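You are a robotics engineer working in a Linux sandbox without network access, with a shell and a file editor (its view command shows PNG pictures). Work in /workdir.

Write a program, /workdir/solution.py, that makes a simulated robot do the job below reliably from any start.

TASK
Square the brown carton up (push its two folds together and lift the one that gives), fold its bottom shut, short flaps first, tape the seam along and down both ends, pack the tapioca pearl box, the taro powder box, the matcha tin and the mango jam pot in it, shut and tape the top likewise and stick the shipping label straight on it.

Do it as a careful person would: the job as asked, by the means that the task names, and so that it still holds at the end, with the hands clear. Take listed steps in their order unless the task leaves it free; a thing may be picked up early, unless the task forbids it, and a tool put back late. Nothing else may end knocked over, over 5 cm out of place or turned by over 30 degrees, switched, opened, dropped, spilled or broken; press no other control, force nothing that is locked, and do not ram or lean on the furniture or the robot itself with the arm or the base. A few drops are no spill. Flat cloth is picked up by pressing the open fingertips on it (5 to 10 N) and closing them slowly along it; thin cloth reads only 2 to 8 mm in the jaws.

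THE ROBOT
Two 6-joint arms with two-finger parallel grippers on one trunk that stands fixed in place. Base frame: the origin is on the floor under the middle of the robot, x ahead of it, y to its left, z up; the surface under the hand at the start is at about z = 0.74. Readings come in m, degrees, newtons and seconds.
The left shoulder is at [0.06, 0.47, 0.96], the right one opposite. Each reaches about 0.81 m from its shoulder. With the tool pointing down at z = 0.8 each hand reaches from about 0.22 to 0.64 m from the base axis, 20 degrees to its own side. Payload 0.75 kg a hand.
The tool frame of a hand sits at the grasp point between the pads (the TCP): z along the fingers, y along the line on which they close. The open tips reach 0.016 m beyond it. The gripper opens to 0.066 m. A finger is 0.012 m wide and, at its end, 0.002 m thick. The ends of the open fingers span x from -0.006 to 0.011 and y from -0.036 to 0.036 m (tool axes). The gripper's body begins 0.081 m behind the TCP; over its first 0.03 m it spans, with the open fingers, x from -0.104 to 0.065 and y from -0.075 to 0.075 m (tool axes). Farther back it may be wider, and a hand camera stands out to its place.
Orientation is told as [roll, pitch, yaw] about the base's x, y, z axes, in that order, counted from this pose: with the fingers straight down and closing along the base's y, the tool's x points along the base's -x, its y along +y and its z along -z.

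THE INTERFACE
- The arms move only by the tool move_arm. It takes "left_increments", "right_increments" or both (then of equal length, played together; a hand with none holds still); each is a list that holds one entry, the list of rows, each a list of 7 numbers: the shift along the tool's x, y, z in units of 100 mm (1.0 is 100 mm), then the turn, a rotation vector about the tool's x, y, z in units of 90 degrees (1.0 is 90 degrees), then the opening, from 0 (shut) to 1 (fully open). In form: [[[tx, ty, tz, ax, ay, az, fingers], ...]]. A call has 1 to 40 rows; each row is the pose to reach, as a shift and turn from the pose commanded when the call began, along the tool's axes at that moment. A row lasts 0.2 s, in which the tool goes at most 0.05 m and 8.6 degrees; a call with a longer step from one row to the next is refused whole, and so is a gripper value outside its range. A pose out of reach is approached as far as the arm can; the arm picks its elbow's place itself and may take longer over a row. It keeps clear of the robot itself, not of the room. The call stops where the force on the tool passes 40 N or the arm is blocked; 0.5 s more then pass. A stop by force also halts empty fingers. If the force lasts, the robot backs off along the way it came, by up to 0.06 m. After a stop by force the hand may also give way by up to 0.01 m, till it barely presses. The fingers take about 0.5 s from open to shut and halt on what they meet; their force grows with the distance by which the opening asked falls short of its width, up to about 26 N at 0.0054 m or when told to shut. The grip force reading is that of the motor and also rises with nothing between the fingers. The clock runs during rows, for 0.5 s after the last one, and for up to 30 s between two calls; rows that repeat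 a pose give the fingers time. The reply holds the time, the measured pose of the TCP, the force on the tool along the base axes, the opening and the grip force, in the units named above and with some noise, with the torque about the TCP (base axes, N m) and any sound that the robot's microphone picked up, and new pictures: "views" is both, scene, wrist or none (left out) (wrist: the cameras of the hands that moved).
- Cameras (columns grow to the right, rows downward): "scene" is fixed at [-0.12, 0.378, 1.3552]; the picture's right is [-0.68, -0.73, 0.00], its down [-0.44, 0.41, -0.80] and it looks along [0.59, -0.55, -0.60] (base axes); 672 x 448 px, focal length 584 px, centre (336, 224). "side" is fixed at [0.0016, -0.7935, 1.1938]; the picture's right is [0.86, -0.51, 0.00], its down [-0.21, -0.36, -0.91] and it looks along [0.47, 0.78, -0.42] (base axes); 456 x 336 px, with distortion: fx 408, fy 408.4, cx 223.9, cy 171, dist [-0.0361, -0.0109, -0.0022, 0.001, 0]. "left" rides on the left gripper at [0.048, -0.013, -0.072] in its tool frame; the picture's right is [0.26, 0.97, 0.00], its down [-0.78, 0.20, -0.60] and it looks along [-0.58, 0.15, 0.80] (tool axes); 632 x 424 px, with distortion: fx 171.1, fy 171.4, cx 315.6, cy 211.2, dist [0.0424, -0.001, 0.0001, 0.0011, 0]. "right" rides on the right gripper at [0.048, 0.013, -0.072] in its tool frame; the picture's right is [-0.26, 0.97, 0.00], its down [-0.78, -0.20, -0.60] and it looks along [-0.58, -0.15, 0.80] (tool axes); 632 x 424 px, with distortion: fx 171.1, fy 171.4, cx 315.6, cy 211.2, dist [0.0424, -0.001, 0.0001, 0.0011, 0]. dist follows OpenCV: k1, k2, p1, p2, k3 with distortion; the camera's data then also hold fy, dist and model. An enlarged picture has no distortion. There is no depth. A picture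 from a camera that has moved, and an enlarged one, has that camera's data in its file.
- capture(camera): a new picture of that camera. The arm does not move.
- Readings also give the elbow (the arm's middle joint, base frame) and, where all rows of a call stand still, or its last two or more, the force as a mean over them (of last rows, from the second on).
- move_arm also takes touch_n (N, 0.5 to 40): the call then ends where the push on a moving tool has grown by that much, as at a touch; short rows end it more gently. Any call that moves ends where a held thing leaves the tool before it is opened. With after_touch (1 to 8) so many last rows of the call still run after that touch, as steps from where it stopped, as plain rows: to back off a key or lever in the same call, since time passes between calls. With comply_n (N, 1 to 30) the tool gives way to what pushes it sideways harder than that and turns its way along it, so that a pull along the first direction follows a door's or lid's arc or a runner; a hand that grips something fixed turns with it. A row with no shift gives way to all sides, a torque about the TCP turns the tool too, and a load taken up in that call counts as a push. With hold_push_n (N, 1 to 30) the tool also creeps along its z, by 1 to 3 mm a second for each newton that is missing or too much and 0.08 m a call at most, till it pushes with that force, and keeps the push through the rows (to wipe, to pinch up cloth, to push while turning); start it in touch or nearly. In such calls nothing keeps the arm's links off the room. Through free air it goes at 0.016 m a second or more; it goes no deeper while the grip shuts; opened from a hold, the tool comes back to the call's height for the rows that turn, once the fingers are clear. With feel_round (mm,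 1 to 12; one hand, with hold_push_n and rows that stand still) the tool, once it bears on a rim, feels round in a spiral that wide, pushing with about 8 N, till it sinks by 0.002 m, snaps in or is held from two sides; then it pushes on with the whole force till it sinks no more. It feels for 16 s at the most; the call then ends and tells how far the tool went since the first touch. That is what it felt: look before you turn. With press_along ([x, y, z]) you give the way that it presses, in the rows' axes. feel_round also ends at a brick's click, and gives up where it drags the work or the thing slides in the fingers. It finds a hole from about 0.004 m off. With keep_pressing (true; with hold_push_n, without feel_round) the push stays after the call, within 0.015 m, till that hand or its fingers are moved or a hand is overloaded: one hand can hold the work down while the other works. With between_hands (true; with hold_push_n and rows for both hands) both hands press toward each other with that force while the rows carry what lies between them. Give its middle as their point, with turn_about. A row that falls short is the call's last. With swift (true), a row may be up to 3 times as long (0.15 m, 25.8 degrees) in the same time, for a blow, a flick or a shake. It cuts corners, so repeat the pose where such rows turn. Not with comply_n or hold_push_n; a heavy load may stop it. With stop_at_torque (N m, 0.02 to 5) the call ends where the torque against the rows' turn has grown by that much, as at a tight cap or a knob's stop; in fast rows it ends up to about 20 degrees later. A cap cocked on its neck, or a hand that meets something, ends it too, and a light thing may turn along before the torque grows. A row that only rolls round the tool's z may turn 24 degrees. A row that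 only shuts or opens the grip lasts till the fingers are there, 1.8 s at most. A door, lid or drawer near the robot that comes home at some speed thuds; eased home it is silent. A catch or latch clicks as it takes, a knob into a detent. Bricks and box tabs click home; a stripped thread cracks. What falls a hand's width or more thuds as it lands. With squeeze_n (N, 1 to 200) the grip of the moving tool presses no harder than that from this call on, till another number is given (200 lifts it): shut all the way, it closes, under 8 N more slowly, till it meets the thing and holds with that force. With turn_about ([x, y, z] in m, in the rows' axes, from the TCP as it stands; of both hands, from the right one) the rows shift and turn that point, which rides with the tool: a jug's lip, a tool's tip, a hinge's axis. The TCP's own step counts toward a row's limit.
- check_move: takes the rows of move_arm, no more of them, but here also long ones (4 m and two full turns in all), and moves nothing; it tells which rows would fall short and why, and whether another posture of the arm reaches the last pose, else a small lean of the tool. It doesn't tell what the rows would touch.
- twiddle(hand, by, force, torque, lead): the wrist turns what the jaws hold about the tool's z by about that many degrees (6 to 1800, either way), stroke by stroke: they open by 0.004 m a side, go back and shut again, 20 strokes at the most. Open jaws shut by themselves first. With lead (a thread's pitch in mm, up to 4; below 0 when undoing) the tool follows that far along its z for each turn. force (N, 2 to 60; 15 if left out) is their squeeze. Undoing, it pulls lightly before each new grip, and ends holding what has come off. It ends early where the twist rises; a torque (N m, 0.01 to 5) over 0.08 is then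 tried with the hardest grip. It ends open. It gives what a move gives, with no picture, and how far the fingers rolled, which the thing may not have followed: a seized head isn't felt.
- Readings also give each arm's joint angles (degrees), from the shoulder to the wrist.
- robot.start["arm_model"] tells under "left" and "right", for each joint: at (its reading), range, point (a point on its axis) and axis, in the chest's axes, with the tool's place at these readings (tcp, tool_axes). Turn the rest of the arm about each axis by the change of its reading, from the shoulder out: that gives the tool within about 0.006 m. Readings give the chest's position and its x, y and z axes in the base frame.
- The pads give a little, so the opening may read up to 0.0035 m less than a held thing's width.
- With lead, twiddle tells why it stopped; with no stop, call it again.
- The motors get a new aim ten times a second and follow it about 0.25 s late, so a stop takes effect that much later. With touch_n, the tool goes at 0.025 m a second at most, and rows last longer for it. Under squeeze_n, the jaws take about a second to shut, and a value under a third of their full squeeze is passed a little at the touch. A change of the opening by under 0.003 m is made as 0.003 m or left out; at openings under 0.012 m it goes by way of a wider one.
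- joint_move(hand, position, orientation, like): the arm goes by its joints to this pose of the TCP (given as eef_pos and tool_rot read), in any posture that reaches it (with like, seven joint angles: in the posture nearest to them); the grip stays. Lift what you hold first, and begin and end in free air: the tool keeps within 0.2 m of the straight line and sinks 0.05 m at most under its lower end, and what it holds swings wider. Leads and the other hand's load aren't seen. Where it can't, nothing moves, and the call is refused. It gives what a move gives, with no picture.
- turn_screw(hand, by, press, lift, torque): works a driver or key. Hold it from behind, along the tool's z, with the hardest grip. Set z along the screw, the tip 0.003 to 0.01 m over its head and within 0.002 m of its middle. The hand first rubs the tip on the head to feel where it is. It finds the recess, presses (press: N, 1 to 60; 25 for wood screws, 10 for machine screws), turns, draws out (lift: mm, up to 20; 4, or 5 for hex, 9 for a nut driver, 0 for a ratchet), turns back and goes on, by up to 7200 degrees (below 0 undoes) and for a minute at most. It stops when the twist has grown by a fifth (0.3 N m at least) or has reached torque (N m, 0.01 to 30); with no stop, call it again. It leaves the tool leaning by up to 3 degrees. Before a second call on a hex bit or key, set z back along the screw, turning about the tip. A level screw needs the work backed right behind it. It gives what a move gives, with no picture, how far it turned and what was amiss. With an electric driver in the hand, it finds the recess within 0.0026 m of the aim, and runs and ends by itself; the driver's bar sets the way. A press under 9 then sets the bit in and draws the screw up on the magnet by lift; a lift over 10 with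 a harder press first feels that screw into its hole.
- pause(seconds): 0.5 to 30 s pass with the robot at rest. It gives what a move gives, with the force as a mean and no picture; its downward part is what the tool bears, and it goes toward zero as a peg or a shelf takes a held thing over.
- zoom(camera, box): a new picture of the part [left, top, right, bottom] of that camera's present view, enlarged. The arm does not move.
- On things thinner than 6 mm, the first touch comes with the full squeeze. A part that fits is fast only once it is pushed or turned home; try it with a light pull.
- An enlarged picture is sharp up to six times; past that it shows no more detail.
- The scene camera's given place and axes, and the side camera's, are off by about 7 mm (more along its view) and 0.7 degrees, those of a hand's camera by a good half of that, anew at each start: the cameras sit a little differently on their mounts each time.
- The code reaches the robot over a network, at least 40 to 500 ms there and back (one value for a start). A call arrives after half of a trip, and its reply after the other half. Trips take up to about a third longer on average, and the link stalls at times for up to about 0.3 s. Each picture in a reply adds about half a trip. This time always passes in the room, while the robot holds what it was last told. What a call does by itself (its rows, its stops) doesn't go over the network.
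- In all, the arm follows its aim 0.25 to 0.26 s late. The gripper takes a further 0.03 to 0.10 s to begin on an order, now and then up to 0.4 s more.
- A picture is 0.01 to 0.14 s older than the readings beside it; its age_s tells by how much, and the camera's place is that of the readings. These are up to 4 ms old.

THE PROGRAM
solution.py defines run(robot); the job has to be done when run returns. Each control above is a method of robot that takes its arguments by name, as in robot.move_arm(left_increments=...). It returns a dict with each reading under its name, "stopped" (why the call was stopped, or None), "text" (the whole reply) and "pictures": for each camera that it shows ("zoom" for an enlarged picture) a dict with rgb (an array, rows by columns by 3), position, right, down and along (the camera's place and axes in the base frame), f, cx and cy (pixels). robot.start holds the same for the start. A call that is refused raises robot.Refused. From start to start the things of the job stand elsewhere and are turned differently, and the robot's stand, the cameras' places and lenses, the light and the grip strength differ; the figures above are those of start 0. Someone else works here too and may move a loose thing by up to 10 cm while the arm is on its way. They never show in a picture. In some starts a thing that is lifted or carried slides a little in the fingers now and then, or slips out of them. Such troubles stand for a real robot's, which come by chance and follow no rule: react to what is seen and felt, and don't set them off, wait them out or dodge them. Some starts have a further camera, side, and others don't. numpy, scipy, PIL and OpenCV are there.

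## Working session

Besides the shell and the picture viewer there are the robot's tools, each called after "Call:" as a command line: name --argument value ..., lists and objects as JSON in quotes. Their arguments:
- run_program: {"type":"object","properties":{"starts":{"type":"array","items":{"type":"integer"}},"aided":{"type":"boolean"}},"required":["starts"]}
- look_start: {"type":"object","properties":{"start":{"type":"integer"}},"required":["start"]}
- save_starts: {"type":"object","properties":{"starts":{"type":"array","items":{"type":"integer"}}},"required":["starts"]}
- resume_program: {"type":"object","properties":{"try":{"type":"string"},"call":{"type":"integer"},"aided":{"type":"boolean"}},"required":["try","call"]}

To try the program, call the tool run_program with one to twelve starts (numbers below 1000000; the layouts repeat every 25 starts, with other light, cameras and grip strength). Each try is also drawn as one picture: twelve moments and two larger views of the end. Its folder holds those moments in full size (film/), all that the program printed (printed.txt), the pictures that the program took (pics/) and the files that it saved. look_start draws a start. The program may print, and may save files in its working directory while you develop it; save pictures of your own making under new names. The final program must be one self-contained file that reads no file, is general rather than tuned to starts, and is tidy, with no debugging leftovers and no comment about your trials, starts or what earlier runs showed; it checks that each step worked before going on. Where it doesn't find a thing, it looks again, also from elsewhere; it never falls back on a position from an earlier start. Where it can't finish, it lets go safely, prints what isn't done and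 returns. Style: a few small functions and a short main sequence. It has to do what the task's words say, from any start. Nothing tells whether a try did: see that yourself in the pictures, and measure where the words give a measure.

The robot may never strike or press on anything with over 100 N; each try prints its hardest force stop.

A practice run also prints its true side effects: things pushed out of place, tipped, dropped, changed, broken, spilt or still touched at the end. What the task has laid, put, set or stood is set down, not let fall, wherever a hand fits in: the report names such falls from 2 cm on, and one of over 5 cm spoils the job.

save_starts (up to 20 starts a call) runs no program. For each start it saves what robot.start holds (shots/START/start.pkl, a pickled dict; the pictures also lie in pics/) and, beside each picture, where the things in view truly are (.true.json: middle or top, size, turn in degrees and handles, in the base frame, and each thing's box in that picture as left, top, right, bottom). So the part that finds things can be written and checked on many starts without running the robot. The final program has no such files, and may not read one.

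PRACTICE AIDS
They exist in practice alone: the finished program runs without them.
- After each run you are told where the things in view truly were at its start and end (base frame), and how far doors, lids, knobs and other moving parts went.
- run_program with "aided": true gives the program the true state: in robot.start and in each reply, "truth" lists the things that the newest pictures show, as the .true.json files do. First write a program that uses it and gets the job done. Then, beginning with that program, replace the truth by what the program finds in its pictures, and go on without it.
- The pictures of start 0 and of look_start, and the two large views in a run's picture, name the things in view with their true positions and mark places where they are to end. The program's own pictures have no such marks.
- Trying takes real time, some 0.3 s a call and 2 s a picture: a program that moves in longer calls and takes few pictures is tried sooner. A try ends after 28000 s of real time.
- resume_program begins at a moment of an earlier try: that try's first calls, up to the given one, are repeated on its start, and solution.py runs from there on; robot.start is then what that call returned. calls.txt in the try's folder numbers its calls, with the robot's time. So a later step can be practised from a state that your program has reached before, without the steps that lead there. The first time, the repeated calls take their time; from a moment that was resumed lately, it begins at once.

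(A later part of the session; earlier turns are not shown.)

```bash
cd /workdir; cat src/b_camera.py src/c_model.py src/c_search.py
```

```text
# ---------------------------------------------------------------- cameras

PIXEL = 1 / 171                         # radians
CELL = 0.004
AREA = (0.16, 0.76), (-0.78, 0.5)       # the part of the table on which things may be
ARM_ERRORS = {'base': vec(5, 2.5, 2.5), 'offset': vec(1, 0.5, 0.5, 3, 2, 3), 'mount': vec(3, 3, 4, 0.4, 0.4, 0.4)}
COLOURS = {                             # log red/green, log blue/green and log green, against the table's
    'black': ((0.11, 0.1, -1.6), (0.15, 0.15, 0.35)),
    'table': ((0, 0, -0.15), (0.05, 0.055, 0.45)),
    'card': ((0.33, -0.21, -0.3), (0.06, 0.07, 0.55)),
    'slate': ((0.07, 0.17, -0.7), (0.05, 0.06, 0.3)),
    'white': ((0.13, 0.09, 0.3), (0.045, 0.05, 0.4)),
    'cream': ((0.17, -0.01, 0.3), (0.045, 0.045, 0.45)),
    'purple': ((0.22, 0.33, 0), (0.08, 0.09, 0.6)),
    'green': ((-0.18, -0.5, -0.5), (0.12, 0.2, 0.6)),
    'orange': ((0.53, -0.7, -0.3), (0.09, 0.25, 0.6)),
    'red': ((1.1, 0.03, -0.9), (0.25, 0.15, 0.6)),
}


def project(cam, points):
    d = np.asarray(points) - cam['position']
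    depth = np.maximum(d @ cam['along'], 1e-3)
    x, y = d @ cam['right'] / depth, d @ cam['down'] / depth
    if 'dist' in cam:
        k1, k2, p1, p2, _ = cam['dist']
        r2 = np.minimum(x * x + y * y, 8)
        scale = 1 + k1 * r2 + k2 * r2 * r2
        x, y = (x * scale + 2 * p1 * x * y + p2 * (r2 + 2 * x * x),
                y * scale + p1 * (r2 + 2 * y * y) + 2 * p2 * x * y)
    return np.stack([cam['f'] * x + cam['cx'], cam.get('fy', cam['f']) * y + cam['cy']], -1)


class View:
    """A picture from a hand's camera, with each pixel sorted by its colour."""

    def __init__(self, arm, picture):
        self.arm, self.q, self.cam = arm, arm.q, dict(picture)
        pos, rot = chain(arm.side, arm.q)[2:]
        self.seat = rot.T @ (picture['position'] - pos)
        self.seat_axes = rot.T @ np.column_stack([picture[key] for key in ('right', 'down', 'along')])
        self.locate()
        self.rgb = picture['rgb'].astype(np.float32)
        r, g, b = np.log(cv2.GaussianBlur(self.rgb, (0, 0), 0.7) + 3).transpose(2, 0, 1)
        self.tones = np.dstack([r - g, b - g, g])
        if arm.table is None:
            tones = self.sample(self.tones, grid((0.27, 0.6), (-0.55, 0.3), TABLE)).reshape(-1, 3)
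            tones = tones[tones[:, 2] > np.log(60)]
            green = tones[:, 0] + tones[:, 1] / 2
            arm.table = np.median(tones[green < np.percentile(green, 35)], axis=0)
        self.tones -= arm.table
        misfit = [np.square((self.tones - np.float32(mean)) / np.float32(spread)) @ np.ones(3, np.float32)
                  for mean, spread in COLOURS.values()]
        self.colours = np.argmin(misfit, axis=0).astype(np.uint8)
        self.colours[np.min(misfit, axis=0) > 16] = len(COLOURS)

    def locate(self):
        pos, rot = self.arm.tool_at(self.q + self.arm.offset)
        self.eye = pos + rot @ (self.seat + self.arm.mount[:3] / 1000)
        self.axes = rot @ rotmat(np.radians(self.arm.mount[3:])) @ self.seat_axes
        self.cam.update(zip(('position', 'right', 'down', 'along'), (self.eye, *self.axes.T)))

    def sample(self, image, points, how=cv2.INTER_NEAREST):
        """The image at these points (rows by columns by 3). What is out of sight is black, like the robot."""
        return cv2.remap(image, project(self.cam, points).astype(np.float32), None, how)


def palette(names):
    return np.array([name in names.split() for name in [*COLOURS, 'other']])


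def grid(xs, ys, z):
    return np.dstack(np.broadcast_arrays(np.arange(*xs, CELL)[:, None], np.arange(*ys, CELL), z))


def hits(eye, points, boxes):
    """For the rays from the eye through the points, whether they meet each of the boxes."""
    centres, axes, halves = boxes
    start = np.einsum('kj,kji->ki', eye - centres, axes)
    way = np.tensordot(points - eye, axes, (-1, 1)) + 1e-12
    middle, half = -start / way, halves / np.abs(way)
    return (middle + half).min(-1) > np.maximum((middle - half).max(-1), 0)


class Model:
    """What a thing looks like. build(numbers) gives its parts: boxes, their colours and the colours round them.
    The numbers are millimetres and degrees; spread tells how far off they may be."""

    def __init__(self, build, numbers, spread, spacing=0.012):
        self.build, self.numbers, self.spread = build, np.array(numbers, float), np.array(spread, float)
        parts = build(self.numbers)
        self.owner = np.repeat(range(len(parts)), [len(part[0]) for part in parts])
        self.inside, self.outside = (np.array([palette(part[k]) for part in parts]) for k in (1, 2))
        counts = (2 * self.boxes(self.numbers)[2] / spacing + 0.5).astype(int)
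        self.marks = np.array([(k, axis, *np.roll(((2 * t + 1) / count - 1, u, v), axis))
                               for (k, axis), count in np.ndenumerate(counts)
                               for t in range(count) for u in (-1, 1) for v in (-1, 1)])
        self.box, self.axis = self.marks[:, :2].T.astype(int)
        self.part = self.owner[self.box]

    def boxes(self, numbers):
        return [np.array(column) for column in zip(*(b for part in self.build(numbers) for b in part[0]))]

    def edges(self, numbers):
        """Marks on the boxes' edges, and the edges' directions."""
        centres, axes, halves = (column[self.box] for column in self.boxes(numbers))
        return (centres + np.einsum('kij,kj->ki', axes, halves * self.marks[:, 2:]),
                axes[np.arange(len(axes)), :, self.axis])


def seek(views, model, yaws):
    """Try the model at every place on the table and keep the one at which its rims show their colours best."""
    here = np.r_[0, 0, 0, model.numbers[3:]]
    (points, ways), (centres, axes, halves) = model.edges(here), model.boxes(here)
    out = np.cross(ways, Z)
    out *= np.sign(((points - centres[model.box]) * out).sum(1))[:, None]
    covered = np.abs(np.einsum('pkj,kji->pki', (points + 0.004 * out)[:, None] - centres, axes)) < halves + 1e-4
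    rim = (np.abs(ways[:, 2]) < 0.1) & ~(covered.all(2) & (model.owner == model.part[:, None])).any(1)
    levels = np.round(points[:, 2] / 0.008)
    layers = []
    for part, height in set(zip(model.part[rim], levels[rim])):
        own = rim & (model.part == part) & (levels == height)
        seen = np.array([view.sample(view.colours, grid(*AREA, points[own, 2].mean())) for view in views])
        for colours, shift in ((model.inside[part], -0.003), (model.outside[part], 0.005)):
            share = (colours[seen] & (seen > 0)).sum(0) / ((seen > 0).sum(0) + 0.5)
            layers.append((share.astype(np.float32), (points + shift * out)[own],
                           own.sum() / (rim & (model.part == part)).sum(), part * 2 + (shift > 0)))
    best, size = (-1,), int(np.linalg.norm(points[:, :2], axis=1).max() / CELL) + 4
    for yaw in yaws:
        totals = np.zeros((2 * len(model.inside), *share.shape))
        for share, spots, weight, k in layers:
            kernel = np.zeros((2 * size + 1,) * 2, np.float32)
            np.add.at(kernel, tuple(np.round(turn(Z, yaw)[:2] @ spots.T / CELL).astype(int) + size), weight / len(spots))
            totals[k] += cv2.filter2D(share, -1, kernel, borderType=cv2.BORDER_CONSTANT)
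        merit = np.exp(np.log(totals + 0.05).mean(0))
        best = max(best, (merit.max(), *grid(*AREA, 0)[np.unravel_index(merit.argmax(), merit.shape)][:2] * 1000, yaw))
    model.numbers[:3] = best[1:]
    return best[0]


def outline(view, model, reach):
    """Seek the model's outline within so many pixels. Gives the marks found, for each the plane through the
    eye in which it was seen, and how many marks were in sight."""
    boxes, (points, ways) = model.boxes(model.numbers), model.edges(model.numbers)
    rays = points - view.eye
    across = np.cross(rays, ways)
    across *= PIXEL * np.linalg.norm(rays, axis=1)[:, None] / np.linalg.norm(across, axis=1)[:, None]
    across *= np.sign(((points - boxes[0][model.box]) * across).sum(1))[:, None]
    marks = np.arange(len(points))
    for shift in (0.05, 1.5, 3, -1.5):
        met = hits(view.eye, (points + shift * across)[marks], boxes) & (model.owner == model.part[marks, None])
        marks = marks[met.any(1) == (shift < 0)]
    if not len(marks):
        return marks, np.zeros((0, 3)), 0
    steps = np.arange(-reach - 3, reach + 3.1, 0.5)
    line = points[marks, None] + across[marks, None] * steps[:, None]
    seen = view.sample(view.colours, line)
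    inner, outer = (uniform_filter1d(colours[model.part[marks, None], seen] * 1.0, 4)
                    for colours in (model.inside, model.outside))
    merit = inner[:, 2:-10] * outer[:, 11:-1]
    rows, k = np.arange(len(marks)), np.argmax(gaussian_filter1d(merit, 1) - 0.3 * np.abs(steps[6:-6]) / reach, 1)
    rgb = view.sample(view.rgb, line, cv2.INTER_LINEAR)[rows[:, None], k[:, None] + np.arange(13)]
    start, end = rgb[:, :3].mean(1, keepdims=True), rgb[:, -3:].mean(1, keepdims=True)
    contrast = start - end              # mostly one of hue, since a thing's rim is often shaded
    contrast -= 0.9 * start * (contrast * start).sum(2, keepdims=True) / ((start ** 2).sum(2, keepdims=True) + 1)
    share = np.clip(((rgb - end) * contrast).sum(2) / (((start - end) * contrast).sum(2) + 1), -0.2, 1.2)
    shift = steps[k + 6] + (share[:, 2:-2].sum(1) - 4.5) / 2
    planes = np.cross(rays[marks] + across[marks] * shift[:, None], ways[marks]) @ view.axes
    good = merit[rows, k] > 0.5
    return marks[good], planes[good] / np.linalg.norm(planes[good], axis=1)[:, None], (good | (seen > 0).all(1)).sum()


def fit(views, model, reaches=(8, 4, 2, 2), arms=()):
    """Bring the model's outline onto the pictures; the errors of these arms are found along with it.
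    Notes the share of the outline that agrees, in each picture and in all, and the doubt left in each number."""
    owners = [(model, 'numbers', model.numbers, model.spread)]
    owners += [(arm, key, 0 * spread, spread) for arm in arms for key, spread in ARM_ERRORS.items()]
    guess, spread = (np.concatenate([owner[k] for owner in owners]) for k in (2, 3))

    def misfit(x):
        for (owner, key, *_), part in zip(owners, np.split(x, np.cumsum([len(o[2]) for o in owners]))):
            setattr(owner, key, part)
        for view in views if arms else ():
            view.locate()
        points = model.edges(model.numbers)[0]
        rays = np.vstack([(points[m] - view.eye) @ view.axes for view, m in zip(views, marks)])
        return (rays * np.vstack(planes)).sum(1) / np.linalg.norm(rays, axis=1) / PIXEL

    x = np.concatenate([getattr(owner, key) for owner, key, *_ in owners])
    for reach in reaches:
        marks, planes, counts = zip(*(outline(view, model, reach) for view in views))
        slopes = np.array([misfit(x + 0.01 * step) for step in np.eye(len(x))])
        errors = misfit(x)
        slopes, change = (slopes - errors).T / 0.01, np.zeros(len(x))
        for scale in np.geomspace(reach, reach / 5, 8):
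            weighted = slopes.T / (1 + ((errors + slopes @ change) / scale) ** 2) / (reach / 2) ** 2
            doubt = np.linalg.inv(weighted @ slopes + np.diag(spread ** -2.0))
            change = doubt @ ((guess - x) / spread ** 2 - weighted @ errors)
        x = x + change
        agree = np.split(np.abs(misfit(x)) < 1, np.cumsum([len(m) for m in marks])[:-1])
    model.found = marks, planes
    model.shares = np.array([a.sum() / (count + 1) for a, count in zip(agree, counts)])
    model.share = sum(map(sum, agree)) / (sum(counts) + 1)
    model.doubt = np.sqrt(np.diag(doubt))[:len(model.numbers)]


# ---------------------------------------------------------------- the things

LENGTH, WIDTH, HEIGHT, FLAP, CARD = 0.24, 0.17, 0.1, 0.0865, 0.0035
GOODS = {'tapioca pearl box': (0.095, 0.052, 0.04), 'taro powder box': (0.085, 0.05, 0.036),
         'matcha tin': (0.054, 0.054, 0.041), 'mango jam pot': (0.054, 0.054, 0.041)}
STRAIGHT, SHORT_FOLDED, SHUT = (0, 0, 0, 0), (82, 0, 82, 0), (90, 90, 90, 90)     # far, left, near, right flap
STANCES = {                             # the carton's axes, the height of its middle, and its lower flaps
    'lying': (np.column_stack([-Y, Z, -X]), CARD, STRAIGHT),
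    'on its flaps': (np.eye(3), 0.137, STRAIGHT),
    'on its end': (turn(Y, -90), 0.1235, SHUT),
    'upright': (np.eye(3), 0.054, SHUT),
}


class Place:
    """A level frame. Poses in it are given by the fingertips."""

    def __init__(self, centre, yaw):
        self.centre, self.yaw, self.axes = np.array(centre, float), yaw, turn(Z, yaw)

    def at(self, *point):
        return self.centre + self.axes @ point

    def shifted(self, *point):
        return Place(self.at(*point), self.yaw)

    def toward(self, other, share):
        return Place(self.centre + (other.centre - self.centre) * share, self.yaw + (other.yaw - self.yaw) * share)

    def near(self, other, metres, degrees):
        return np.linalg.norm(self.centre - other.centre) < metres and abs(self.yaw - other.yaw) < degrees

    def pose(self, tips, rot, grip=None):
        return self.at(*(tips - TIP * rot[:, 2])), self.axes @ rot, grip

    def numbers(self):
        return np.r_[self.centre[:2] * 1000, self.yaw]


def spot(numbers):
    """The place on the table that a model's first three numbers tell."""
    return Place((numbers[0] / 1000, numbers[1] / 1000, TABLE), numbers[2])


def placed(boxes, origin, axes):
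    return [(origin + axes @ centre, axes @ own, half) for centre, own, half in boxes]


def carton_boxes(stance, place, angle, top, bottom):
    """Walls and flaps. The place of a lying carton is the middle of the long wall on which it lies."""
    boxes, short = [], level(angle)
    walls = [(X * LENGTH, short, WIDTH), (short * WIDTH, -X, LENGTH),
             (-X * LENGTH, -short, WIDTH), (-short * WIDTH, X, LENGTH)]
    for k, (across, along, length) in enumerate(walls):
        out = vec(along[1], -along[0], 0)
        middle, hinge = (across + CARD * out) / 2, HEIGHT / 2 + (0.0005 if k % 2 else -0.003)
        boxes.append(box(middle, np.column_stack([along, out, Z]), (length, CARD, 2 * hinge)))
        for side, bend in ((1, top[k]), (-1, bottom[k])):
            axes = turn(along, -side * bend) @ np.column_stack([along, out, side * Z])
            boxes.append(box(middle + side * hinge * Z + axes[:, 2] * FLAP / 2, axes, (length - 0.004, CARD, FLAP)))
    axes, height, _ = STANCES[stance]
    middle = height * Z + (stance == 'lying') * axes @ short * WIDTH / 2
    return placed(boxes, place.at(*middle), place.axes @ axes)


def carton_model(stance, place, angle=90, top=STRAIGHT):
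    """Its numbers are the place, the angle of the corners and the bends of the upper and lower flaps."""
    def build(n):
        return [(carton_boxes(stance, spot(n), n[3], n[4:8], n[8:]), 'card', 'table white cream slate purple green')]
    return Model(build, (*place.numbers(), angle, *top, *STANCES[stance][2]), (20, 20, 10, 10, *[5] * 4, *[2] * 4))


def flat_model(place):
    return Model(lambda n: [(carton_boxes('lying', spot(n), 2, STRAIGHT, STRAIGHT), 'card', 'table')],
                 place.numbers(), (50, 50, 20))


def disc(centre, radius, thickness, count=8):
    size = 2 * radius * 0.995, 2 * radius * np.tan(np.pi / count / 2), thickness
    return [box(centre, turn(Z, a), size) for a in np.arange(count) * 180 / count]


def block(size, colours, middle=(0, 0)):
    return [box((*middle, size[2] / 2), np.eye(3), size)], colours, 'table card'


def pot(colour):
    return [(disc((0, 0, 0.035), 0.027, 0.012), colour, 'table card white cream'),
            (disc((0, 0, 0.0408), 0.0205, 0.0004), 'white cream', colour)]


LOOKS = {                               # each thing's parts, and the yaws at which to seek it
    'tapioca pearl box': ([block(GOODS['tapioca pearl box'], 'cream white')], range(0, 180, 6)),
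    'taro powder box': ([block(GOODS['taro powder box'], 'purple')], range(0, 180, 6)),
    'matcha tin': (pot('green'), [0]),
    'mango jam pot': (pot('orange'), [0]),
    'label': ([([box((0, 0, 0.075), np.eye(3), (0.114, 0.076, 0.0004))], 'white cream', 'slate black table'),
               block((0.118, 0.12, 0.074), 'slate', (0.026, 0))], range(-60, 61, 6)),
    'tape gun': ([([box((0, 0, 0.029), np.eye(3), (0.127, 0.0195, 0.0325))], 'red', 'table card white'),
                  (disc((0.1245, 0.0265, 0.029), 0.0528, 0.053, 12), 'orange', 'table card white'),
                  (disc((0.1245, 0.0265, 0.055), 0.0377, 0.0004, 12), 'red', 'orange')], range(-180, 180, 4)),
}


def thing_model(name, place):
    def build(numbers):
        at = spot(numbers)
        return [(placed(boxes, at.centre + (place.centre[2] - TABLE) * Z, at.axes), *colours)
                for boxes, *colours in LOOKS[name][0]]
    return Model(build, place.numbers(), (20, 20, 20), 0.008)


def solid(name, place):
    """The boxes that a thing fills."""
    if name == 'tape gun':
        boxes = [*LOOKS[name][0][0][0], *disc((0.1245, 0.0265, 0.029), 0.053, 0.058, 4),
                 box((0.195, -0.018, 0.029), np.eye(3), (0.095, 0.06, 0.058))]
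    elif name in GOODS and GOODS[name][0] == GOODS[name][1]:
        boxes = disc((0, 0, 0.0205), 0.027, 0.041, 4)
    else:
        boxes = [b for part in LOOKS[name][0] for b in part[0]]
    return placed(boxes, place.centre, place.axes)


# ---------------------------------------------------------------- finding the things

LOOKOUTS = {                            # position, and azimuth, lean and roll; a hand waits at its first one
    'left': [((0.36, 0.24, 1.06), (-45, 15, 0)), ((0.5, 0.31, 1.04), (-90, 65, -130)),
             ((0.44, 0.01, 0.93), (-110, 20, 40)), ((0.28, -0.1, 1.0), (-10, 65, -170)),
             ((0.27, -0.09, 0.97), (-40, 50, -50)), ((0.28, -0.11, 1.02), (-120, 55, -170))],
    'right': [((0.36, -0.42, 1.06), (30, 15, 0)), ((0.33, -0.55, 1.0), (90, 60, 50)),
              ((0.32, -0.12, 0.95), (-40, 70, 120)), ((0.39, -0.23, 0.94), (-50, 45, -160)),
              ((0.29, 0.05, 0.93), (120, 5, 180)), ((0.51, -0.37, 0.95), (70, 60, -160))],
}


def park(rig, *arms):
    for arm in arms:
        pos, angles = LOOKOUTS[arm.side][0]
        rig.travel(arm, vec(*pos), tool(*angles))


def look(rig, arm):
    rig.call('pause', seconds=0.5)
    return View(arm, rig.call('capture', camera=arm.side)['pictures'][arm.side])


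def tour(rig, arms):
    """Views from those of their lookouts to which the arms can get."""
    for arm in arms:
        for pos, angles in LOOKOUTS[arm.side]:
            room = Room(FIXTURES + rig.boxes(), rig.other(arm).balls())
            if room.clearance(arm.balls(arm.joints_for(vec(*pos), tool(*angles)))) > 0.02:
                rig.travel(arm, vec(*pos), tool(*angles))
                yield look(rig, arm)
        park(rig, arm)


def spotted(views, model, yaws):
    """Fit the model where it is expected, or else wherever it is on the table."""
    expected = model.numbers
    for anywhere in (False, True):
        model.numbers = expected.copy()
        if anywhere:
            seek(views, model, yaws)
        fit(views, model, (16, 8, 4, 2, 2))
        if model.share > 0.5 and model.doubt[:2].max() < 2:
            return True
    model.numbers = expected
    return False


def find(rig, name, model, yaws, views, arms):
    """Look from elsewhere too, till the model fits."""
    views, more = list(views), tour(rig, arms)
    while not spotted(views, model, yaws):
        views.append(next(more, None))
        if views[-1] is None:
            raise Failed(f'the {name} is not to be seen')
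    rig.places[name] = spot(model.numbers)
    return rig.places[name]


def locate(rig, name, views):
    """Find one of the rigid things."""
    model = thing_model(name, rig.places.get(name, spot((0, 0, 0))))
    place = find(rig, name, model, LOOKS[name][1], views, {view.arm: None for view in views})
    rig.things[name] = solid(name, place)
    return place


def confirm(rig, arm, name):
    """A last look from close by, before the hand goes for a thing."""
    before, aim = rig.places[name], arm.aim
    if not locate(rig, name, [look(rig, arm)]).near(before, 0.015, 12) or arm.aim is not aim:
        raise Failed(f'the {name} is not where it was')
    return rig.places[name]


def find_carton(rig, model, arms):
    """Find the carton, which is expected to be like the model. Gives its place."""
    rig.things['carton'] = model.build(model.numbers)[0][0]
    park(rig, *arms)
    yaws = model.numbers[2] + np.arange(-45, 46, 3)
    place = find(rig, 'carton', model, yaws, [look(rig, arm) for arm in arms], arms)
    rig.things['carton'] = model.build(model.numbers)[0][0]
    return place


def inside(points, boxes, reach):
    """Whether the points lie over or under any of the boxes, or within reach of that."""
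    return np.any([(np.abs((points + (centre - points)[..., 2:] * Z - centre) @ axes) < half + reach).all(-1)
                   for centre, axes, half in boxes], axis=0)


def map_table(rig, views):
    """How far it is from each spot to the table's edge, or to a thing that is fixed or hard to reach."""
    cells, fixed = grid(*AREA, TABLE), ['label'] + [name for name in GOODS if rig.places[name].centre[0] > 0.55]
    free = np.any([palette('table')[view.sample(view.colours, cells)] for view in views], axis=0)
    free = binary_opening(free, iterations=2) | inside(cells, rig.things['carton'], 0.012)
    free = binary_closing(free | inside(cells, rig.boxes('carton', *fixed), 0.03), iterations=2)
    free &= ~inside(cells, [b for name in fixed for b in rig.things[name]], 0)
    rig.spare = CELL * distance_transform_edt(free)


def spare(rig, points):
    return map_coordinates(rig.spare, ((np.array(points)[:, :2] - np.array(AREA)[:, 0]) / CELL).T, order=1).min()


def survey(rig):
    """Learn the arms' errors from the outline of the flat carton, then find everything."""
    rig.things = {'unknown': [box((0.5, 0, TABLE), np.eye(3), (1, 1.4, 0.17)),
                              box((0.85, -0.1, 0.9), np.eye(3), (0.44, 0.9, 0.5))]}
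    for _ in range(3):
        park(rig, *rig.arms)
        views, flat = list(tour(rig, rig.arms)), flat_model(spot((0, 0, 0)))
        seek(views, flat, range(-60, 61, 3))
        fit(views, flat, (24, 12, 6, 3, 2, 2), rig.arms)
        if np.sort(flat.shares)[1] > 0.5:
            break
    else:
        raise Failed('the flat carton is not to be seen')
    for arm in rig.arms:
        arm.aim_q, arm.aim = arm.q + arm.offset, arm.pose()
    rig.things['carton'], rig.places['carton'] = flat.build(flat.numbers)[0][0], spot(flat.numbers)
    for name in LOOKS:
        locate(rig, name, views)
    del rig.things['unknown']
    map_table(rig, views)
```

```bash
cd /workdir; cat src/e_flaps.py src/f_goods.py src/g_tape.py src/h_label.py; cat tools/mk.sh tools/res.sh tools/brief.sh tools/out.sh tools/trace.py tools/dev.py
```

```text
# ---------------------------------------------------------------- the carton's flaps

def fold_short_flap(rig, rim, end, depth):
    """Pinch the flap and turn it, which can't skew the carton; then crease it with one finger."""
    arm, upright = rig.right, tool(90, 29)
    hinge = vec(end * LENGTH / 2, 0.03, -CARD)

    def bend(angle):
        return turn(Y, -end * angle)

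    def pinch(angle, reach=0.056):
        return rim.pose(hinge + bend(angle) @ vec(end * CARD / 2, 0, reach), bend(angle) @ upright)

    def press(angle, lean=0, width=0.048):
        tips = hinge + bend(angle) @ vec(end * CARD, 0, 0.056) - bend(lean) @ X * end * width / 2
        return rim.pose(tips, bend(lean) @ upright, width / OPEN)

    rig.travel(arm, *pinch(0, 0.11)[:2], 1)
    rig.move({arm: [pinch(0)]}, step=0.012)
    rig.go(arm, grip=0)
    rig.move({arm: [pinch(angle) for angle in range(8, 57, 8)]}, step=0.015)
    arm.push = rim.axes @ bend(60) @ X * -end * 4
    rig.move({arm: [pinch(57)] + [press(56 + 18 * t ** 0.7, 56 * (1 - t), 0.01 + 0.038 * min(1, 1.3 * t))
                                  for t in np.arange(1, 13) / 12]})
    arm.push = -5 * Z
    rig.move({arm: [press(angle) for angle in np.linspace(84, depth, 7)]}, step=0.012)
    rig.call('pause', seconds=12)
    arm.push = 0 * Z
    rig.move({arm: [press(angle) for angle in np.linspace(depth - 14, 62, 5)]})
    rig.go(arm, arm.aim[0] + 0.1 * Z)


def fold_short_flaps(rig, rim, depth):
    """The left hand bears on the edge of a long flap, so that the carton stays where it is."""
    pos, rot, _ = rim.pose(vec(0, 0.064, FLAP + 0.0065), tool(-80, 85))
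    rig.travel(rig.left, pos + 0.03 * Z, rot, 1)
    rig.go(rig.left, pos, step=0.01)
    rig.left.push = -14 * Z
    rig.go(rig.left)
    for end in (-1, 1):
        fold_short_flap(rig, rim, end, depth)
    rig.left.push = 0 * Z
    rig.go(rig.left, pos + 0.03 * Z)


def on_flap(side, angle, gap=CARD, reach=0.06):
    """A point on the outside of the left (1) or right (-1) long flap."""
    return side * WIDTH / 2 * Y + turn(X, side * angle) @ vec(0, side * gap, reach)


def fold_long_flaps(rig, rim):
    """Ends with the left hand holding both flaps shut."""
    left, right = rig.left, rig.right

    def wedge(height, grip):
        return rim.pose(vec(0, -0.001, height), tool(90, 12), grip)

    def on_left(angle, gap=CARD):
        """One finger is on the flap; once that is shut, the other one is on the wall below."""
        rot = tool(-68, 40, -90)
        tip = on_flap(1, angle, gap, min(0.06, 0.042 + (90 - angle) / 1500))
        return rim.pose(tip - 0.05 * X - OPEN / 2 * rot[:, 1] * np.sign(rot[2, 1]), rot, 1)

    def on_right(*point):
        return rim.pose(on_flap(-1, *point) - 0.02 * X, tool(90, 25), 1)

    def astride(angle, gap=CARD):
        rot = tool(-40, 40)
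        return rim.pose(on_flap(1, angle, gap) - 0.07 * X - OPEN / 2 * rot[:, 1], rot, 1)

    def push(side, angle):
        return rim.axes @ turn(X, side * angle) @ Y * -side * 7.5

    # Short flaps that stand a little high jam the long ones: the right fingers spread between them and bear down.
    rig.travel(left, *on_left(0, 0.03))
    rig.travel(right, *wedge(0.11, 0.5))
    rig.move({right: [wedge(0.012, 0.5)]}, step=0.015)
    rig.go(right, grip=1)
    rig.move({right: [wedge(-0.017, 1)], left: [on_left(0)]}, step=0.008)
    for angle in (15, 35, 60):
        left.push, right.push = push(1, angle), push(-1, 0) * np.cos(np.radians(angle))
        rig.move({left: [on_left(angle)], right: [wedge(-0.017, 1)]}, step=0.008)
        if left.trail() > 0.022:
            raise Failed('a long flap is jammed')
    right.push = 0 * Z
    rig.go(right, grip=0.5)
    rig.move({right: [wedge(0.11, 0.5)]})
    rig.travel(right, *on_right(0, 0.03))
    left.push = -12 * Z
    rig.move({left: [on_left(angle) for angle in (70, 80, 90)], right: [on_right(0, 0.02)] * 3}, step=0.01)
    rig.move({right: [on_right(0)]}, step=0.008)
    for angle in (20, 40, 60, 80, 88):
        left.push, right.push = push(1, 0) * np.cos(np.radians(angle)) - 12 * Z, push(-1, angle)
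        rig.move({left: [on_left(90)], right: [on_right(angle)]}, step=0.008)
    left.push, right.push = 0 * Z, -12 * Z
    rig.move({left: [on_left(70), on_left(45, 0.015), astride(40, 0.02)], right: [on_right(90)] * 3})
    left.push = -6 * Z
    rig.move({left: [astride(angle) for angle in range(50, 91, 10)]}, step=0.01)
    left.push, right.push = -18 * Z, 0 * Z
    rig.go(left)
    rig.move({right: [on_right(90, 0.05, 0.01)]})


# ---------------------------------------------------------------- the goods

BITE = 0.007                            # from the top of a thing down to the grasp point
PACKING = 15, 180                       # the lean and roll with which a hand fits into the carton
SLOTS = (1, 1), (1, -1), (-1, 1), (-1, -1)      # far or near, left or right
ASIDE = range(260, 501, 40), range(100, 381, 40), range(-90, 90, 30)        # x, y and yaw of spots out of the way
HANDY = range(280, 461, 20), range(-45, 61, 15), range(0, 46, 15)           # and of spots that both hands reach


def hold(name, place, spin, lean, roll):
    """The pose of a hand that holds one of the goods across its width."""
    return place.at(0, 0, GOODS[name][2] - BITE), place.axes @ tool(spin, lean, roll)


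def bulk(name, place):
    """One of the goods as balls."""
    length, width, height = GOODS[name]
    return np.array([(*place.at(end * (length - width) / 2, 0, height / 2), 0.033) for end in (-1, 1)])


def free_spots(rig, name, ranges):
    """(merit, place) for the places at which the thing has room."""
    room, places = Room(rig.boxes(name)), [spot(numbers) for numbers in product(*ranges)]
    gaps = [min(room.clearance(bulk(name, place)), spare(rig, bulk(name, place)) - 0.025) for place in places]
    return [(min(1, gap / 0.025), place) for gap, place in zip(gaps, places) if gap > 0]


def grip_ease(rig, arm, name, place, grip):
    pos, rot = hold(name, place, *grip)
    return rig.ease(arm, [(pos, rot), (pos + 0.07 * Z, rot)], name)


def grips(name, styles):
    length, width, _ = GOODS[name]
    return [(spin, *style) for spin in range(0, 360, 180 if length > width else 20) for style in styles]


def packing_grip(rig, name, place):
    return max((grip_ease(rig, rig.right, name, place, grip), grip) for grip in grips(name, [PACKING]))


def plan_carry(rig, name, spots):
    """The best arm, grip and spot for bringing a thing to one of the spots, which are (merit, place)."""
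    styles = list(product((0, 15, 30, 45), (0, 180)))
    takes = sorted(((grip_ease(rig, arm, name, rig.places[name], grip) - 0.002 * grip[1], k, grip)
                    for k, arm in enumerate(rig.arms) for grip in grips(name, styles)), reverse=True)
    best, plan = 0, None
    for take, k, grip in takes[:30]:
        for merit, place in sorted(spots, key=lambda spot: -spot[0]):
            if min(take, merit) > best + 0.02:
                value = min(take, merit, grip_ease(rig, rig.arms[k], name, place, grip))
                if value > best:
                    best, plan = value, (rig.arms[k], grip, place)
    return plan


def pick(rig, arm, name, grip):
    park(rig, rig.other(arm))
    pos, rot = hold(name, rig.places[name], *grip)
    rig.travel(arm, pos + 0.07 * Z, rot, 1)
    place = confirm(rig, arm, name)
    pos, rot = hold(name, place, *grip)
    rig.go(arm, pos + 0.05 * Z, rot)
    rig.go(arm, pos, step=0.012)
    rig.go(arm, grip=0)
    if abs(arm.width - GOODS[name][1]) > 0.006:
        raise Failed(f'the {name} is not in the fingers')
    del rig.things[name]
    arm.load = [(*rot.T @ (ball[:3] - pos), ball[3]) for ball in bulk(name, place)]
    arm.weight = 1.3, np.zeros(3)
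    rig.go(arm, pos + 0.07 * Z)


def put(rig, arm, pos, rot, way=(0.07 * Z,)):
    """Come down by way of these offsets, let go and go back."""
    rig.travel(arm, pos + way[0], rot)
    rig.move({arm: [(pos + offset, rot, None) for offset in (*way[1:], 0.015 * Z)]}, step=0.012)
    arm.load, arm.weight = [], (0, np.zeros(3))
    rig.go(arm, pos, step=0.005)
    rig.go(arm, grip=1)
    rig.move({arm: [(pos + offset, rot, None) for offset in way[::-1]]}, step=0.02)


def shift(rig, name, *choices):
    """Bring one of the goods to a spot from the first of the lists that an arm can serve."""
    plan = next(filter(None, (plan_carry(rig, name, spots) for spots in choices)), None)
    if not plan:
        raise Failed(f'the {name} is out of reach')
    arm, grip, place = plan
    pick(rig, arm, name, grip)
    put(rig, arm, *hold(name, place, *grip))
    rig.places[name] = place
    locate(rig, name, [look(rig, arm)])


def stow(rig, name, carton, end, side):
    """The hand is nearly as wide as the carton: it swings its fingers aside and threads in end by end."""
    _, width, height = GOODS[name]
    swing = turn(X, 15 * side)
    pos = vec(end * 0.055, side * 0.012, 2 * CARD) + swing @ vec(0, side * width / 2, height - BITE)
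    way = [carton.axes @ vec(0, side * out, up) for out, up in
           ((0.002, 0.21), (0.002, 0.08), (-0.009, 0.068), (-0.009, 0.04), (0, 0.03))]
    put(rig, rig.right, carton.at(*pos), carton.axes @ swing @ tool(90 - 90 * end, *PACKING), way)


def clear_way(rig, zone):
    """Move the goods that are in the zone aside, if need be from hand to hand by way of the table."""
    for _ in range(10):
        blocking = [name for name in GOODS if Room(zone).clearance(bulk(name, rig.places[name])) < 0]
        if not blocking:
            return
        name = max(blocking, key=lambda name: rig.places[name].centre[1])
        shift(rig, name, free_spots(rig, name, ASIDE), free_spots(rig, name, HANDY))
    raise Failed('there is no room for the carton')


def pack(rig, name, slot):
    carton = find_carton(rig, carton_model('upright', rig.places['carton']), rig.arms)
    if packing_grip(rig, name, rig.places[name])[0] < 0.3:
        shift(rig, name, [(min(merit, packing_grip(rig, name, place)[0]), place)
                          for merit, place in free_spots(rig, name, HANDY)])
    ease, grip = packing_grip(rig, name, rig.places[name])
    if ease < 0:
        raise Failed(f'the {name} is out of reach')
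    pick(rig, rig.right, name, grip)
    stow(rig, name, carton, *slot)
    model = thing_model(name, carton.shifted(0.055 * slot[0], 0.03 * slot[1], 2 * CARD))
    fit([look(rig, rig.right)], model, (24, 12, 6, 3, 2))
    rig.note('packed', name, model)


# ---------------------------------------------------------------- the tape gun

ROLLER = vec(0.228, -0.0325, 0)         # from the middle of the handle: x along it, z along the roll's axis
GUN = [(0.1245, 0.0265, 0, 0.06), (0.18, -0.015, 0, 0.035), (0.217, -0.025, 0, 0.033), (-0.05, 0, 0, 0.022),
       (0, 0, 0, 0.022)]
GUN_HEIGHT = 0.029
GUN_GRASP = vec(0.0406, 0, 0.001), tool(0, 42, 180)
GUN_REST = Place((0.37, -0.645, TABLE), 0)
END = LENGTH / 2 + CARD + 0.012         # the roller's middle when it touches an end wall


def handle_pose(place, height=0.0, grip=None):
    return place.at(*(GUN_GRASP[0] + (GUN_HEIGHT + height) * Z)), place.axes @ GUN_GRASP[1], grip


def grasp_gun(rig):
    arm = rig.right
    rig.travel(arm, *handle_pose(rig.places['tape gun'], 0.09, 0.8))
    place = confirm(rig, arm, 'tape gun')
    rig.move({arm: [handle_pose(place, 0.06), handle_pose(place)]}, step=0.012)
    rig.go(arm, grip=0)
    if abs(arm.width - 0.02) > 0.005:
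        raise Failed('the tape gun is not in the fingers')
    del rig.things['tape gun']
    return place


def leave_gun(rig, place):
    rig.release([rig.right], 0.8, 0.09)
    rig.places['tape gun'] = place
    if not locate(rig, 'tape gun', [look(rig, rig.right)]).near(place, 0.025, 12):
        raise Failed('the tape gun is not at its place')


def slide_gun(rig, goal):
    """Gives the place at which it was."""
    place = grasp_gun(rig)
    rig.move({rig.right: [handle_pose(goal)]}, step=0.012)
    leave_gun(rig, goal)
    return place


def carry_gun(arm, grasp):
    """grasp: the hand's pose in the gun's frame."""
    def in_hand(point):
        return grasp[1].T @ (point - grasp[0])

    arm.load = [(*in_hand(ball[:3]), ball[3]) for ball in GUN]
    arm.weight, arm.point = (3.0, in_hand(vec(0.105, 0.01, 0))), in_hand(ROLLER)


def see_grasp(rig):
    """The gun sags in the fingers. Gives the hand's pose in the gun's frame."""
    view = look(rig, rig.right)
    pos, rot = rig.right.pose()

    def grasp(n):
        return GUN_GRASP[0] + n[:3] / 1000, rotmat(np.radians(n[3:])) @ GUN_GRASP[1]

    def build(n):
        at, own = grasp(n)
        axes = rot @ own.T
        return [(placed(boxes, pos - axes @ (at + GUN_HEIGHT * Z), axes), *colours)
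                for boxes, *colours in LOOKS['tape gun'][0]]

    model = Model(build, (0, 0, 0, 0, -12, 0), (3, 1, 3, 2, 6, 2), 0.008)
    fit([view], model, (24, 12, 6, 3, 2))
    if model.share < 0.5:
        raise Failed('the tape gun does not sit well in the fingers')
    return grasp(model.numbers)


def take_gun(rig):
    """Gives the hand's pose in the gun's frame."""
    arm, place = rig.right, grasp_gun(rig)
    carry_gun(arm, GUN_GRASP)
    rig.move({arm: [handle_pose(place, 0.12)]}, step=0.012)
    grasp = see_grasp(rig)
    carry_gun(arm, grasp)
    return grasp


def put_gun_down(rig, place):
    arm = rig.right
    rig.travel(arm, *handle_pose(place, 0.11))
    rig.move({arm: [handle_pose(place, 0.03)]}, step=0.012)
    arm.load, arm.weight, arm.point = [], (0, 0 * Z), TIP * Z
    rig.move({arm: [handle_pose(place)]}, step=0.008)
    leave_gun(rig, place)


def gun_pose(top, grasp, along, height, slope):
    """The roller is at this point of the seam; at slope 90 the handle stands straight over it."""
    axes = top.axes @ turn(Y, slope) @ turn(X, 90)
    return top.at(along, 0, height) + axes @ (grasp[0] - ROLLER), axes @ grasp[1], None


def hold_aside(rig, top):
    """The left hand leaves the seam and bears on the carton next to it."""
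    left, rot = rig.left, tool(-30, 65)
    left.push = 0 * Z
    rig.move({left: [(left.aim[0] + 0.03 * Z, None, None), (left.aim[0] + top.axes @ vec(0, 0.1, 0.03), None, None)]})
    rig.move({left: [top.pose(vec(0, 0.064, 0.02), turn(Z, -35) @ rot), top.pose(vec(0, 0.064, 0), turn(Z, -35) @ rot)]},
             step=0.015)
    left.push = -18 * Z
    rig.go(left)


def tape_seam(rig, top, grasp):
    """From the far wall over the top and down the near wall. Tape that unrolls is heard."""
    arm = rig.right

    def roll(points, push, step=0.008):
        arm.push = top.axes @ push
        reply = rig.move({arm: [gun_pose(top, grasp, *point) for point in points]}, step=step)
        return rig.heard(reply, 'rip')

    rig.travel(arm, *gun_pose(top, grasp, END + 0.025, 0.05, 100))
    roll([(END + 0.025, -0.03, 120), (END + 0.012, -0.044, 135)], 0 * X, 0.025)
    for force in range(3, 10):
        if roll([(END - 0.002, -0.046 + force / 1000, 135)], -force * X, 0.004):
            break
    else:
        raise Failed('the tape does not stick')
    counts = [roll([(END - 0.002, -0.002, 135)], Z - (force + 1) * X)]
    roll([(END - 0.001, 0.01, 130), (END - 0.008, 0.018, 125), (END - 0.018, 0.017, 120)], Z - 2 * X)
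    roll([(END - 0.02, 0.012, 120)], -2 * X - 6 * Z)
    counts.append(roll([(0.07, 0.012, 100), (0.01, 0.012, 85)], -1.5 * X - 6 * Z))
    hold_aside(rig, top)
    counts.append(roll([(-0.06, 0.012, 65), (-0.105, 0.012, 45), (-0.125, 0.012, 35)], -0.5 * X - 5 * Z))
    roll([(-0.142, 0.008, 30)], -Z)
    roll([(-0.142, -0.006, 30), (-0.13, -0.006, 30)], 0 * X)
    counts.append(roll([(0.008 - END, -0.007, 30)], 5 * X) + roll([(0.008 - END, -0.037, 30)], 5 * X - Z))
    roll([(-END - 0.025, -0.037, 40)], 0 * X)
    roll([(-END - 0.04, 0.05, 45), (-END - 0.025, 0.12, 58)], 0 * X, 0.015)
    return counts


# ---------------------------------------------------------------- the label

LABEL = 0.114, 0.076
LABEL_HEIGHT = 0.075
LABEL_PLACE = vec(-0.02, 0.041, 0)     # on the left long flap, beside the seam
LABEL_END = vec(0.009 - LABEL[0] / 2, 0, 0)


def take_label(rig, label):
    """Pinch the end that stands out over the feeder and draw the label off."""
    arm, rot = rig.left, tool(0, 72, 90)
    rig.travel(arm, *label.pose(LABEL_END + vec(-0.045, 0, 0.015), rot, 0.45))
    rig.move({arm: [label.pose(LABEL_END + 0.002 * Z, rot)]}, step=0.008)
    rig.go(arm, grip=0)
    rig.move({arm: [label.pose(LABEL_END + vec(-back, 0, up), rot) for back, up in
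                    ((0.02, 0.012), (0.07, 0.04), (0.1, 0.13))]}, step=0.012)
    arm.load = [(0, y, z, 0.045) for y, z in ((0, 0.04), (0.03, 0.085), (-0.03, 0.085))]


def lay_label(rig, top):
    """The far end, which droops, lands first. The right hand holds the label down while the left lets go."""
    left, right, rot = rig.left, rig.right, tool(0, 66, 90)

    def pinch(*offset, grip=None):
        return top.pose(LABEL_PLACE + LABEL_END + offset, rot, grip)

    def press(along, across, height, grip=0):
        return top.pose(LABEL_PLACE + vec(along, across, height), tool(90, 20), grip)

    rig.travel(left, *pinch(0.02, 0, 0.1))
    rig.move({left: [pinch(0.022, 0, 0.065), pinch(0.009, 0, 0.045), pinch(0.002, 0, 0.022), pinch(0, 0, 0.005)]},
             step=0.006)
    left.load = []
    rig.travel(right, *press(0.02, 0, 0.05))
    rig.move({right: [press(0.02, 0, 0.001)]}, step=0.008)
    right.push = -7 * Z
    rig.go(right)
    rig.move({left: [pinch(0, 0, 0.008, grip=0.15)]})
    rig.move({left: [pinch(-0.03, 0, 0.01), pinch(-0.06, 0, 0.06)]}, step=0.006)
    rig.travel(left, vec(0.3, 0.2, 1.0), tool(-60, 20))
    dabs = [press(along, across, height, 0.85) for across in (0.02, -0.02) for along in (0.021, 0.007, -0.007, -0.021)
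            for height in (0.025, 0, -0.001, 0, 0.025)]
    rig.move({right: [press(0.02, 0, 0.025)] + dabs}, step=0.012)
    right.push = 0 * Z
    rig.go(right, right.aim[0] + 0.1 * Z)
#!/bin/bash
cd /workdir; cat src/[a-y]_*.py src/z_dev.py "$@" > solution.py; python3 -m py_compile solution.py
#!/bin/bash
# res.sh RUN K [LAST]: build a solution that resumes at step K; prints the call number
cd /workdir; echo "def main(rig): resume(rig,'$1',$2); steps(rig,$2,${3:-99})" > exp/res.py; tools/mk.sh exp/res.py
python3 - <<E
import pickle,sys,types
m=sys.modules['devplace']=types.ModuleType('devplace'); m.Place=type('Place',(),{})
print('call',[n for k,n,_ in pickle.load(open('runs/$1/marks.pkl','rb')) if k==$2])
E
#!/bin/bash
# brief.sh N [TAIL]: the unusual lines and the last lines of the last N runs
cd /workdir; for d in $(ls -dt runs/*/ | head -${1:-1} | sort -t_ -k1,1 -k2.6n); do echo "#### $d $(grep '^==' $d/out.txt | awk '{printf "%s@%s ",$2,$NF}')"; n=$(wc -l < $d/out.txt); awk -v n=$n -v t=${2:-3} '!/^==/ && (NR>n-t || /STOP|TEXT|REFUSED|FAIL|RETRY|rips|NOTE/)' $d/out.txt | cut -c1-200; done
#!/bin/bash
# out.sh [N]: out.txt of the last N runs
cd /workdir; for d in $(ls -dt runs/*/ | head -${1:-1} | sort); do echo "#### $d"; cut -c1-${2:-170} $d/out.txt; done
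# trace.py RUN first last : pose errors of each move
exec(open('/workdir/tools/dev.py').read())
for e in getlog(sys.argv[1]):
    if int(sys.argv[2])<=e['n']<=int(sys.argv[3]) and e['name']=='move_arm':
        for s in('left','right'):
            if s+'_increments' in e['args']:
                a=e['arms'][s]; p,R=chain(s,a['q']+a['offset'])[2:]; p=p+a['base']/1000; tip=p+TIP*R[:,2]
                print(e['n'],s[0],'tip',np.round((tip-TABLE*Z)*1e3).astype(int),'err',np.round((p-a['aim'][0])*1e3).astype(int),np.round(np.degrees(rotvec(R@a['aim'][1].T))).astype(int),'push',np.round(a['push']).astype(int),'F',np.round(a['force']).astype(int),'w %.1f'%(a['width']*1e3))
import sys,glob,pickle,json
src=''.join(open(f).read() for f in sorted(glob.glob('/workdir/src/[a-y]_*.py')))
exec(compile(src,'src','exec'))
np.set_printoptions(precision=3, suppress=True, linewidth=200)
def getlog(run): return pickle.load(open(f'/workdir/runs/{run}/log.pkl','rb'))
def loadpic(f):
    c=json.load(open(f.replace('.png','.json')))
    for k in('position','right','down','along'): c[k]=np.array(c[k])
    c['rgb']=cv2.imread(f)[...,::-1].copy(); return c
```

```bash
cd /workdir; cat runs/085_start1/out.txt | cut -c1-160; python3 tools/trace.py 085_start1 57 110
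```

```text
== 0 survey at call 0
[41] tapioc 322 244 172 sh 0.67 e 1 0 1  
[41] taro p 351 100 66 sh 0.78 e -1 -1 -1  
[41] matcha 464 143 0 sh 0.58 e -1 -1 0  
[47] mango  602 276 -13 sh 0.53 e 1 -2 -13  TOUR
[47] label 589 151 -33 sh 0.73 e -1 -2 0  
[47] tape g 436 -562 26 sh 0.78 e -4 -1 0  
== 1 make_room at call 47
[50] tape g 436 -562 26 sh 0.70 e -4 -1 0  
[57] tape g 370 -643 0 sh 0.70 e -4 -1 0  
[57] goal [ 460. -190.  -15.]
== 2 open_carton at call 57
[63] carton 433 -126 28 sh 0.99 e -2 -1 0  
[74] carton 410 -193 18 sh 0.94 e -1 0 -1  
[85] carton 410 -193 18 sh 0.93 e -1 0 -1  
[96] carton 409 -193 18 sh 0.98 e -2 -1 0  
[107] carton 409 -193 18 sh 0.96 e -2 -1 0  
FAIL Failed('the flat carton does not slide') open_carton:1471 > drag_flat:887
58 l tip [363 237 304] err [1 0 0] [0 0 0] push [0 0 0] F [ 5 -2  3] w 65.9
59 r tip [ 362 -418  304] err [-2  0 -1] [0 0 0] push [0 0 0] F [-1  0 -3] w 52.6
64 r tip [ 489 -231   59] err [-1  1 -1] [0 0 0] push [0 0 0] F [-5 -3  1] w 65.5
65 r tip [ 488 -231   10] err [-1  1 -2] [0 0 0] push [0 0 0] F [2 1 6] w 65.5
66 r tip [ 488 -232   10] err [-1  0 -2] [0 0 0] push [  0   0 -14] F [ 3  2 17] w 65.5
67 r tip [ 425 -308   11] err [-4 -2 -1] [0 1 0] push [ -4  -5 -14] F [4 5 9] w 65.9
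68 r tip [ 428 -309   61] err [-1 -3 -1] [0 0 0] push [0 0 0] F [ 0  0 -3] w 65.5
69 l tip [362 238 305] err [-1  1  0] [0 0 0] push [0 0 0] F [ 1 -1  0] w 65.9
70 r tip [ 361 -417  303] err [-2  1 -1] [0 0 0] push [0 0 0] F [4 0 1] w 65.5
75 r tip [ 447 -309   59] err [ 0 -1 -1] [0 0 0] push [0 0 0] F [-3 -2  2] w 65.5
76 r tip [ 445 -310   10] err [-3 -2 -2] [0 0 0] push [0 0 0] F [-1  0  6] w 65.5
77 r tip [ 445 -310   10] err [-2 -2 -2] [0 0 0] push [  0   0 -14] F [ 1  0 17] w 65.5
78 r tip [ 423 -308   11] err [-5 -2 -1] [0 1 0] push [ -5   0 -14] F [ 4 -2 11] w 65.1
79 r tip [ 428 -306   60] err [ 0  0 -2] [-1  0  0] push [0 0 0] F [ 1  0 -3] w 65.5
80 l tip [362 238 305] err [-1  1  1] [0 0 0] push [0 0 0] F [1 0 1] w 65.9
81 r tip [ 362 -418  304] err [-1  0 -1] [0 0 0] push [0 0 0] F [3 0 2] w 65.5
86 r tip [ 447 -309   58] err [ 0 -1 -2] [0 0 0] push [0 0 0] F [-4 -2  1] w 65.5
87 r tip [ 446 -309   11] err [-1 -2 -1] [-1  0  0] push [0 0 0] F [-1  0  6] w 65.5
88 r tip [ 446 -309   10] err [-1 -2 -2] [0 0 0] push [  0   0 -14] F [ 1  0 18] w 65.5
89 r tip [ 424 -308   11] err [-5 -2 -1] [0 1 0] push [ -5   0 -14] F [4 0 9] w 65.5
90 r tip [ 428 -306   61] err [-1  0 -1] [0 0 0] push [0 0 0] F [-1  0 -3] w 65.5
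91 l tip [362 238 306] err [-1  1  1] [ 0 -1  0] push [0 0 0] F [0 1 0] w 65.9
92 r tip [ 362 -416  304] err [-1  2 -1] [0 0 0] push [0 0 0] F [4 0 1] w 65.5
97 r tip [ 445 -309   56] err [-1 -2 -4] [0 0 0] push [0 0 0] F [-5 -2  1] w 65.5
98 r tip [ 444 -310   11] err [-2 -2 -1] [0 0 0] push [0 0 0] F [-2 -2  9] w 65.5
99 r tip [ 444 -310   10] err [-2 -3 -2] [0 0 0] push [  0   0 -14] F [-1 -2 18] w 65.5
100 r tip [ 424 -308   11] err [-5 -2 -1] [-1  0  1] push [ -5   0 -14] F [ 3 -1 12] w 65.1
101 r tip [ 428 -306   60] err [-1  0 -2] [0 0 0] push [0 0 0] F [-1  0 -3] w 65.5
102 l tip [362 238 306] err [-1  1  1] [ 0 -1  0] push [0 0 0] F [0 0 0] w 65.9
103 r tip [ 362 -418  304] err [-1  0  0] [0 0 0] push [0 0 0] F [4 1 2] w 65.5
108 r tip [ 448 -308   58] err [ 2 -1 -2] [0 0 0] push [0 0 0] F [-4 -2  1] w 65.5
109 r tip [ 445 -309   11] err [-1 -2 -1] [-1  0  0] push [0 0 0] F [1 1 4] w 65.5
110 r tip [ 446 -309   11] err [ 0 -3 -1] [0 0 0] push [  0   0 -14] F [ 2  0 15] w 65.5
```

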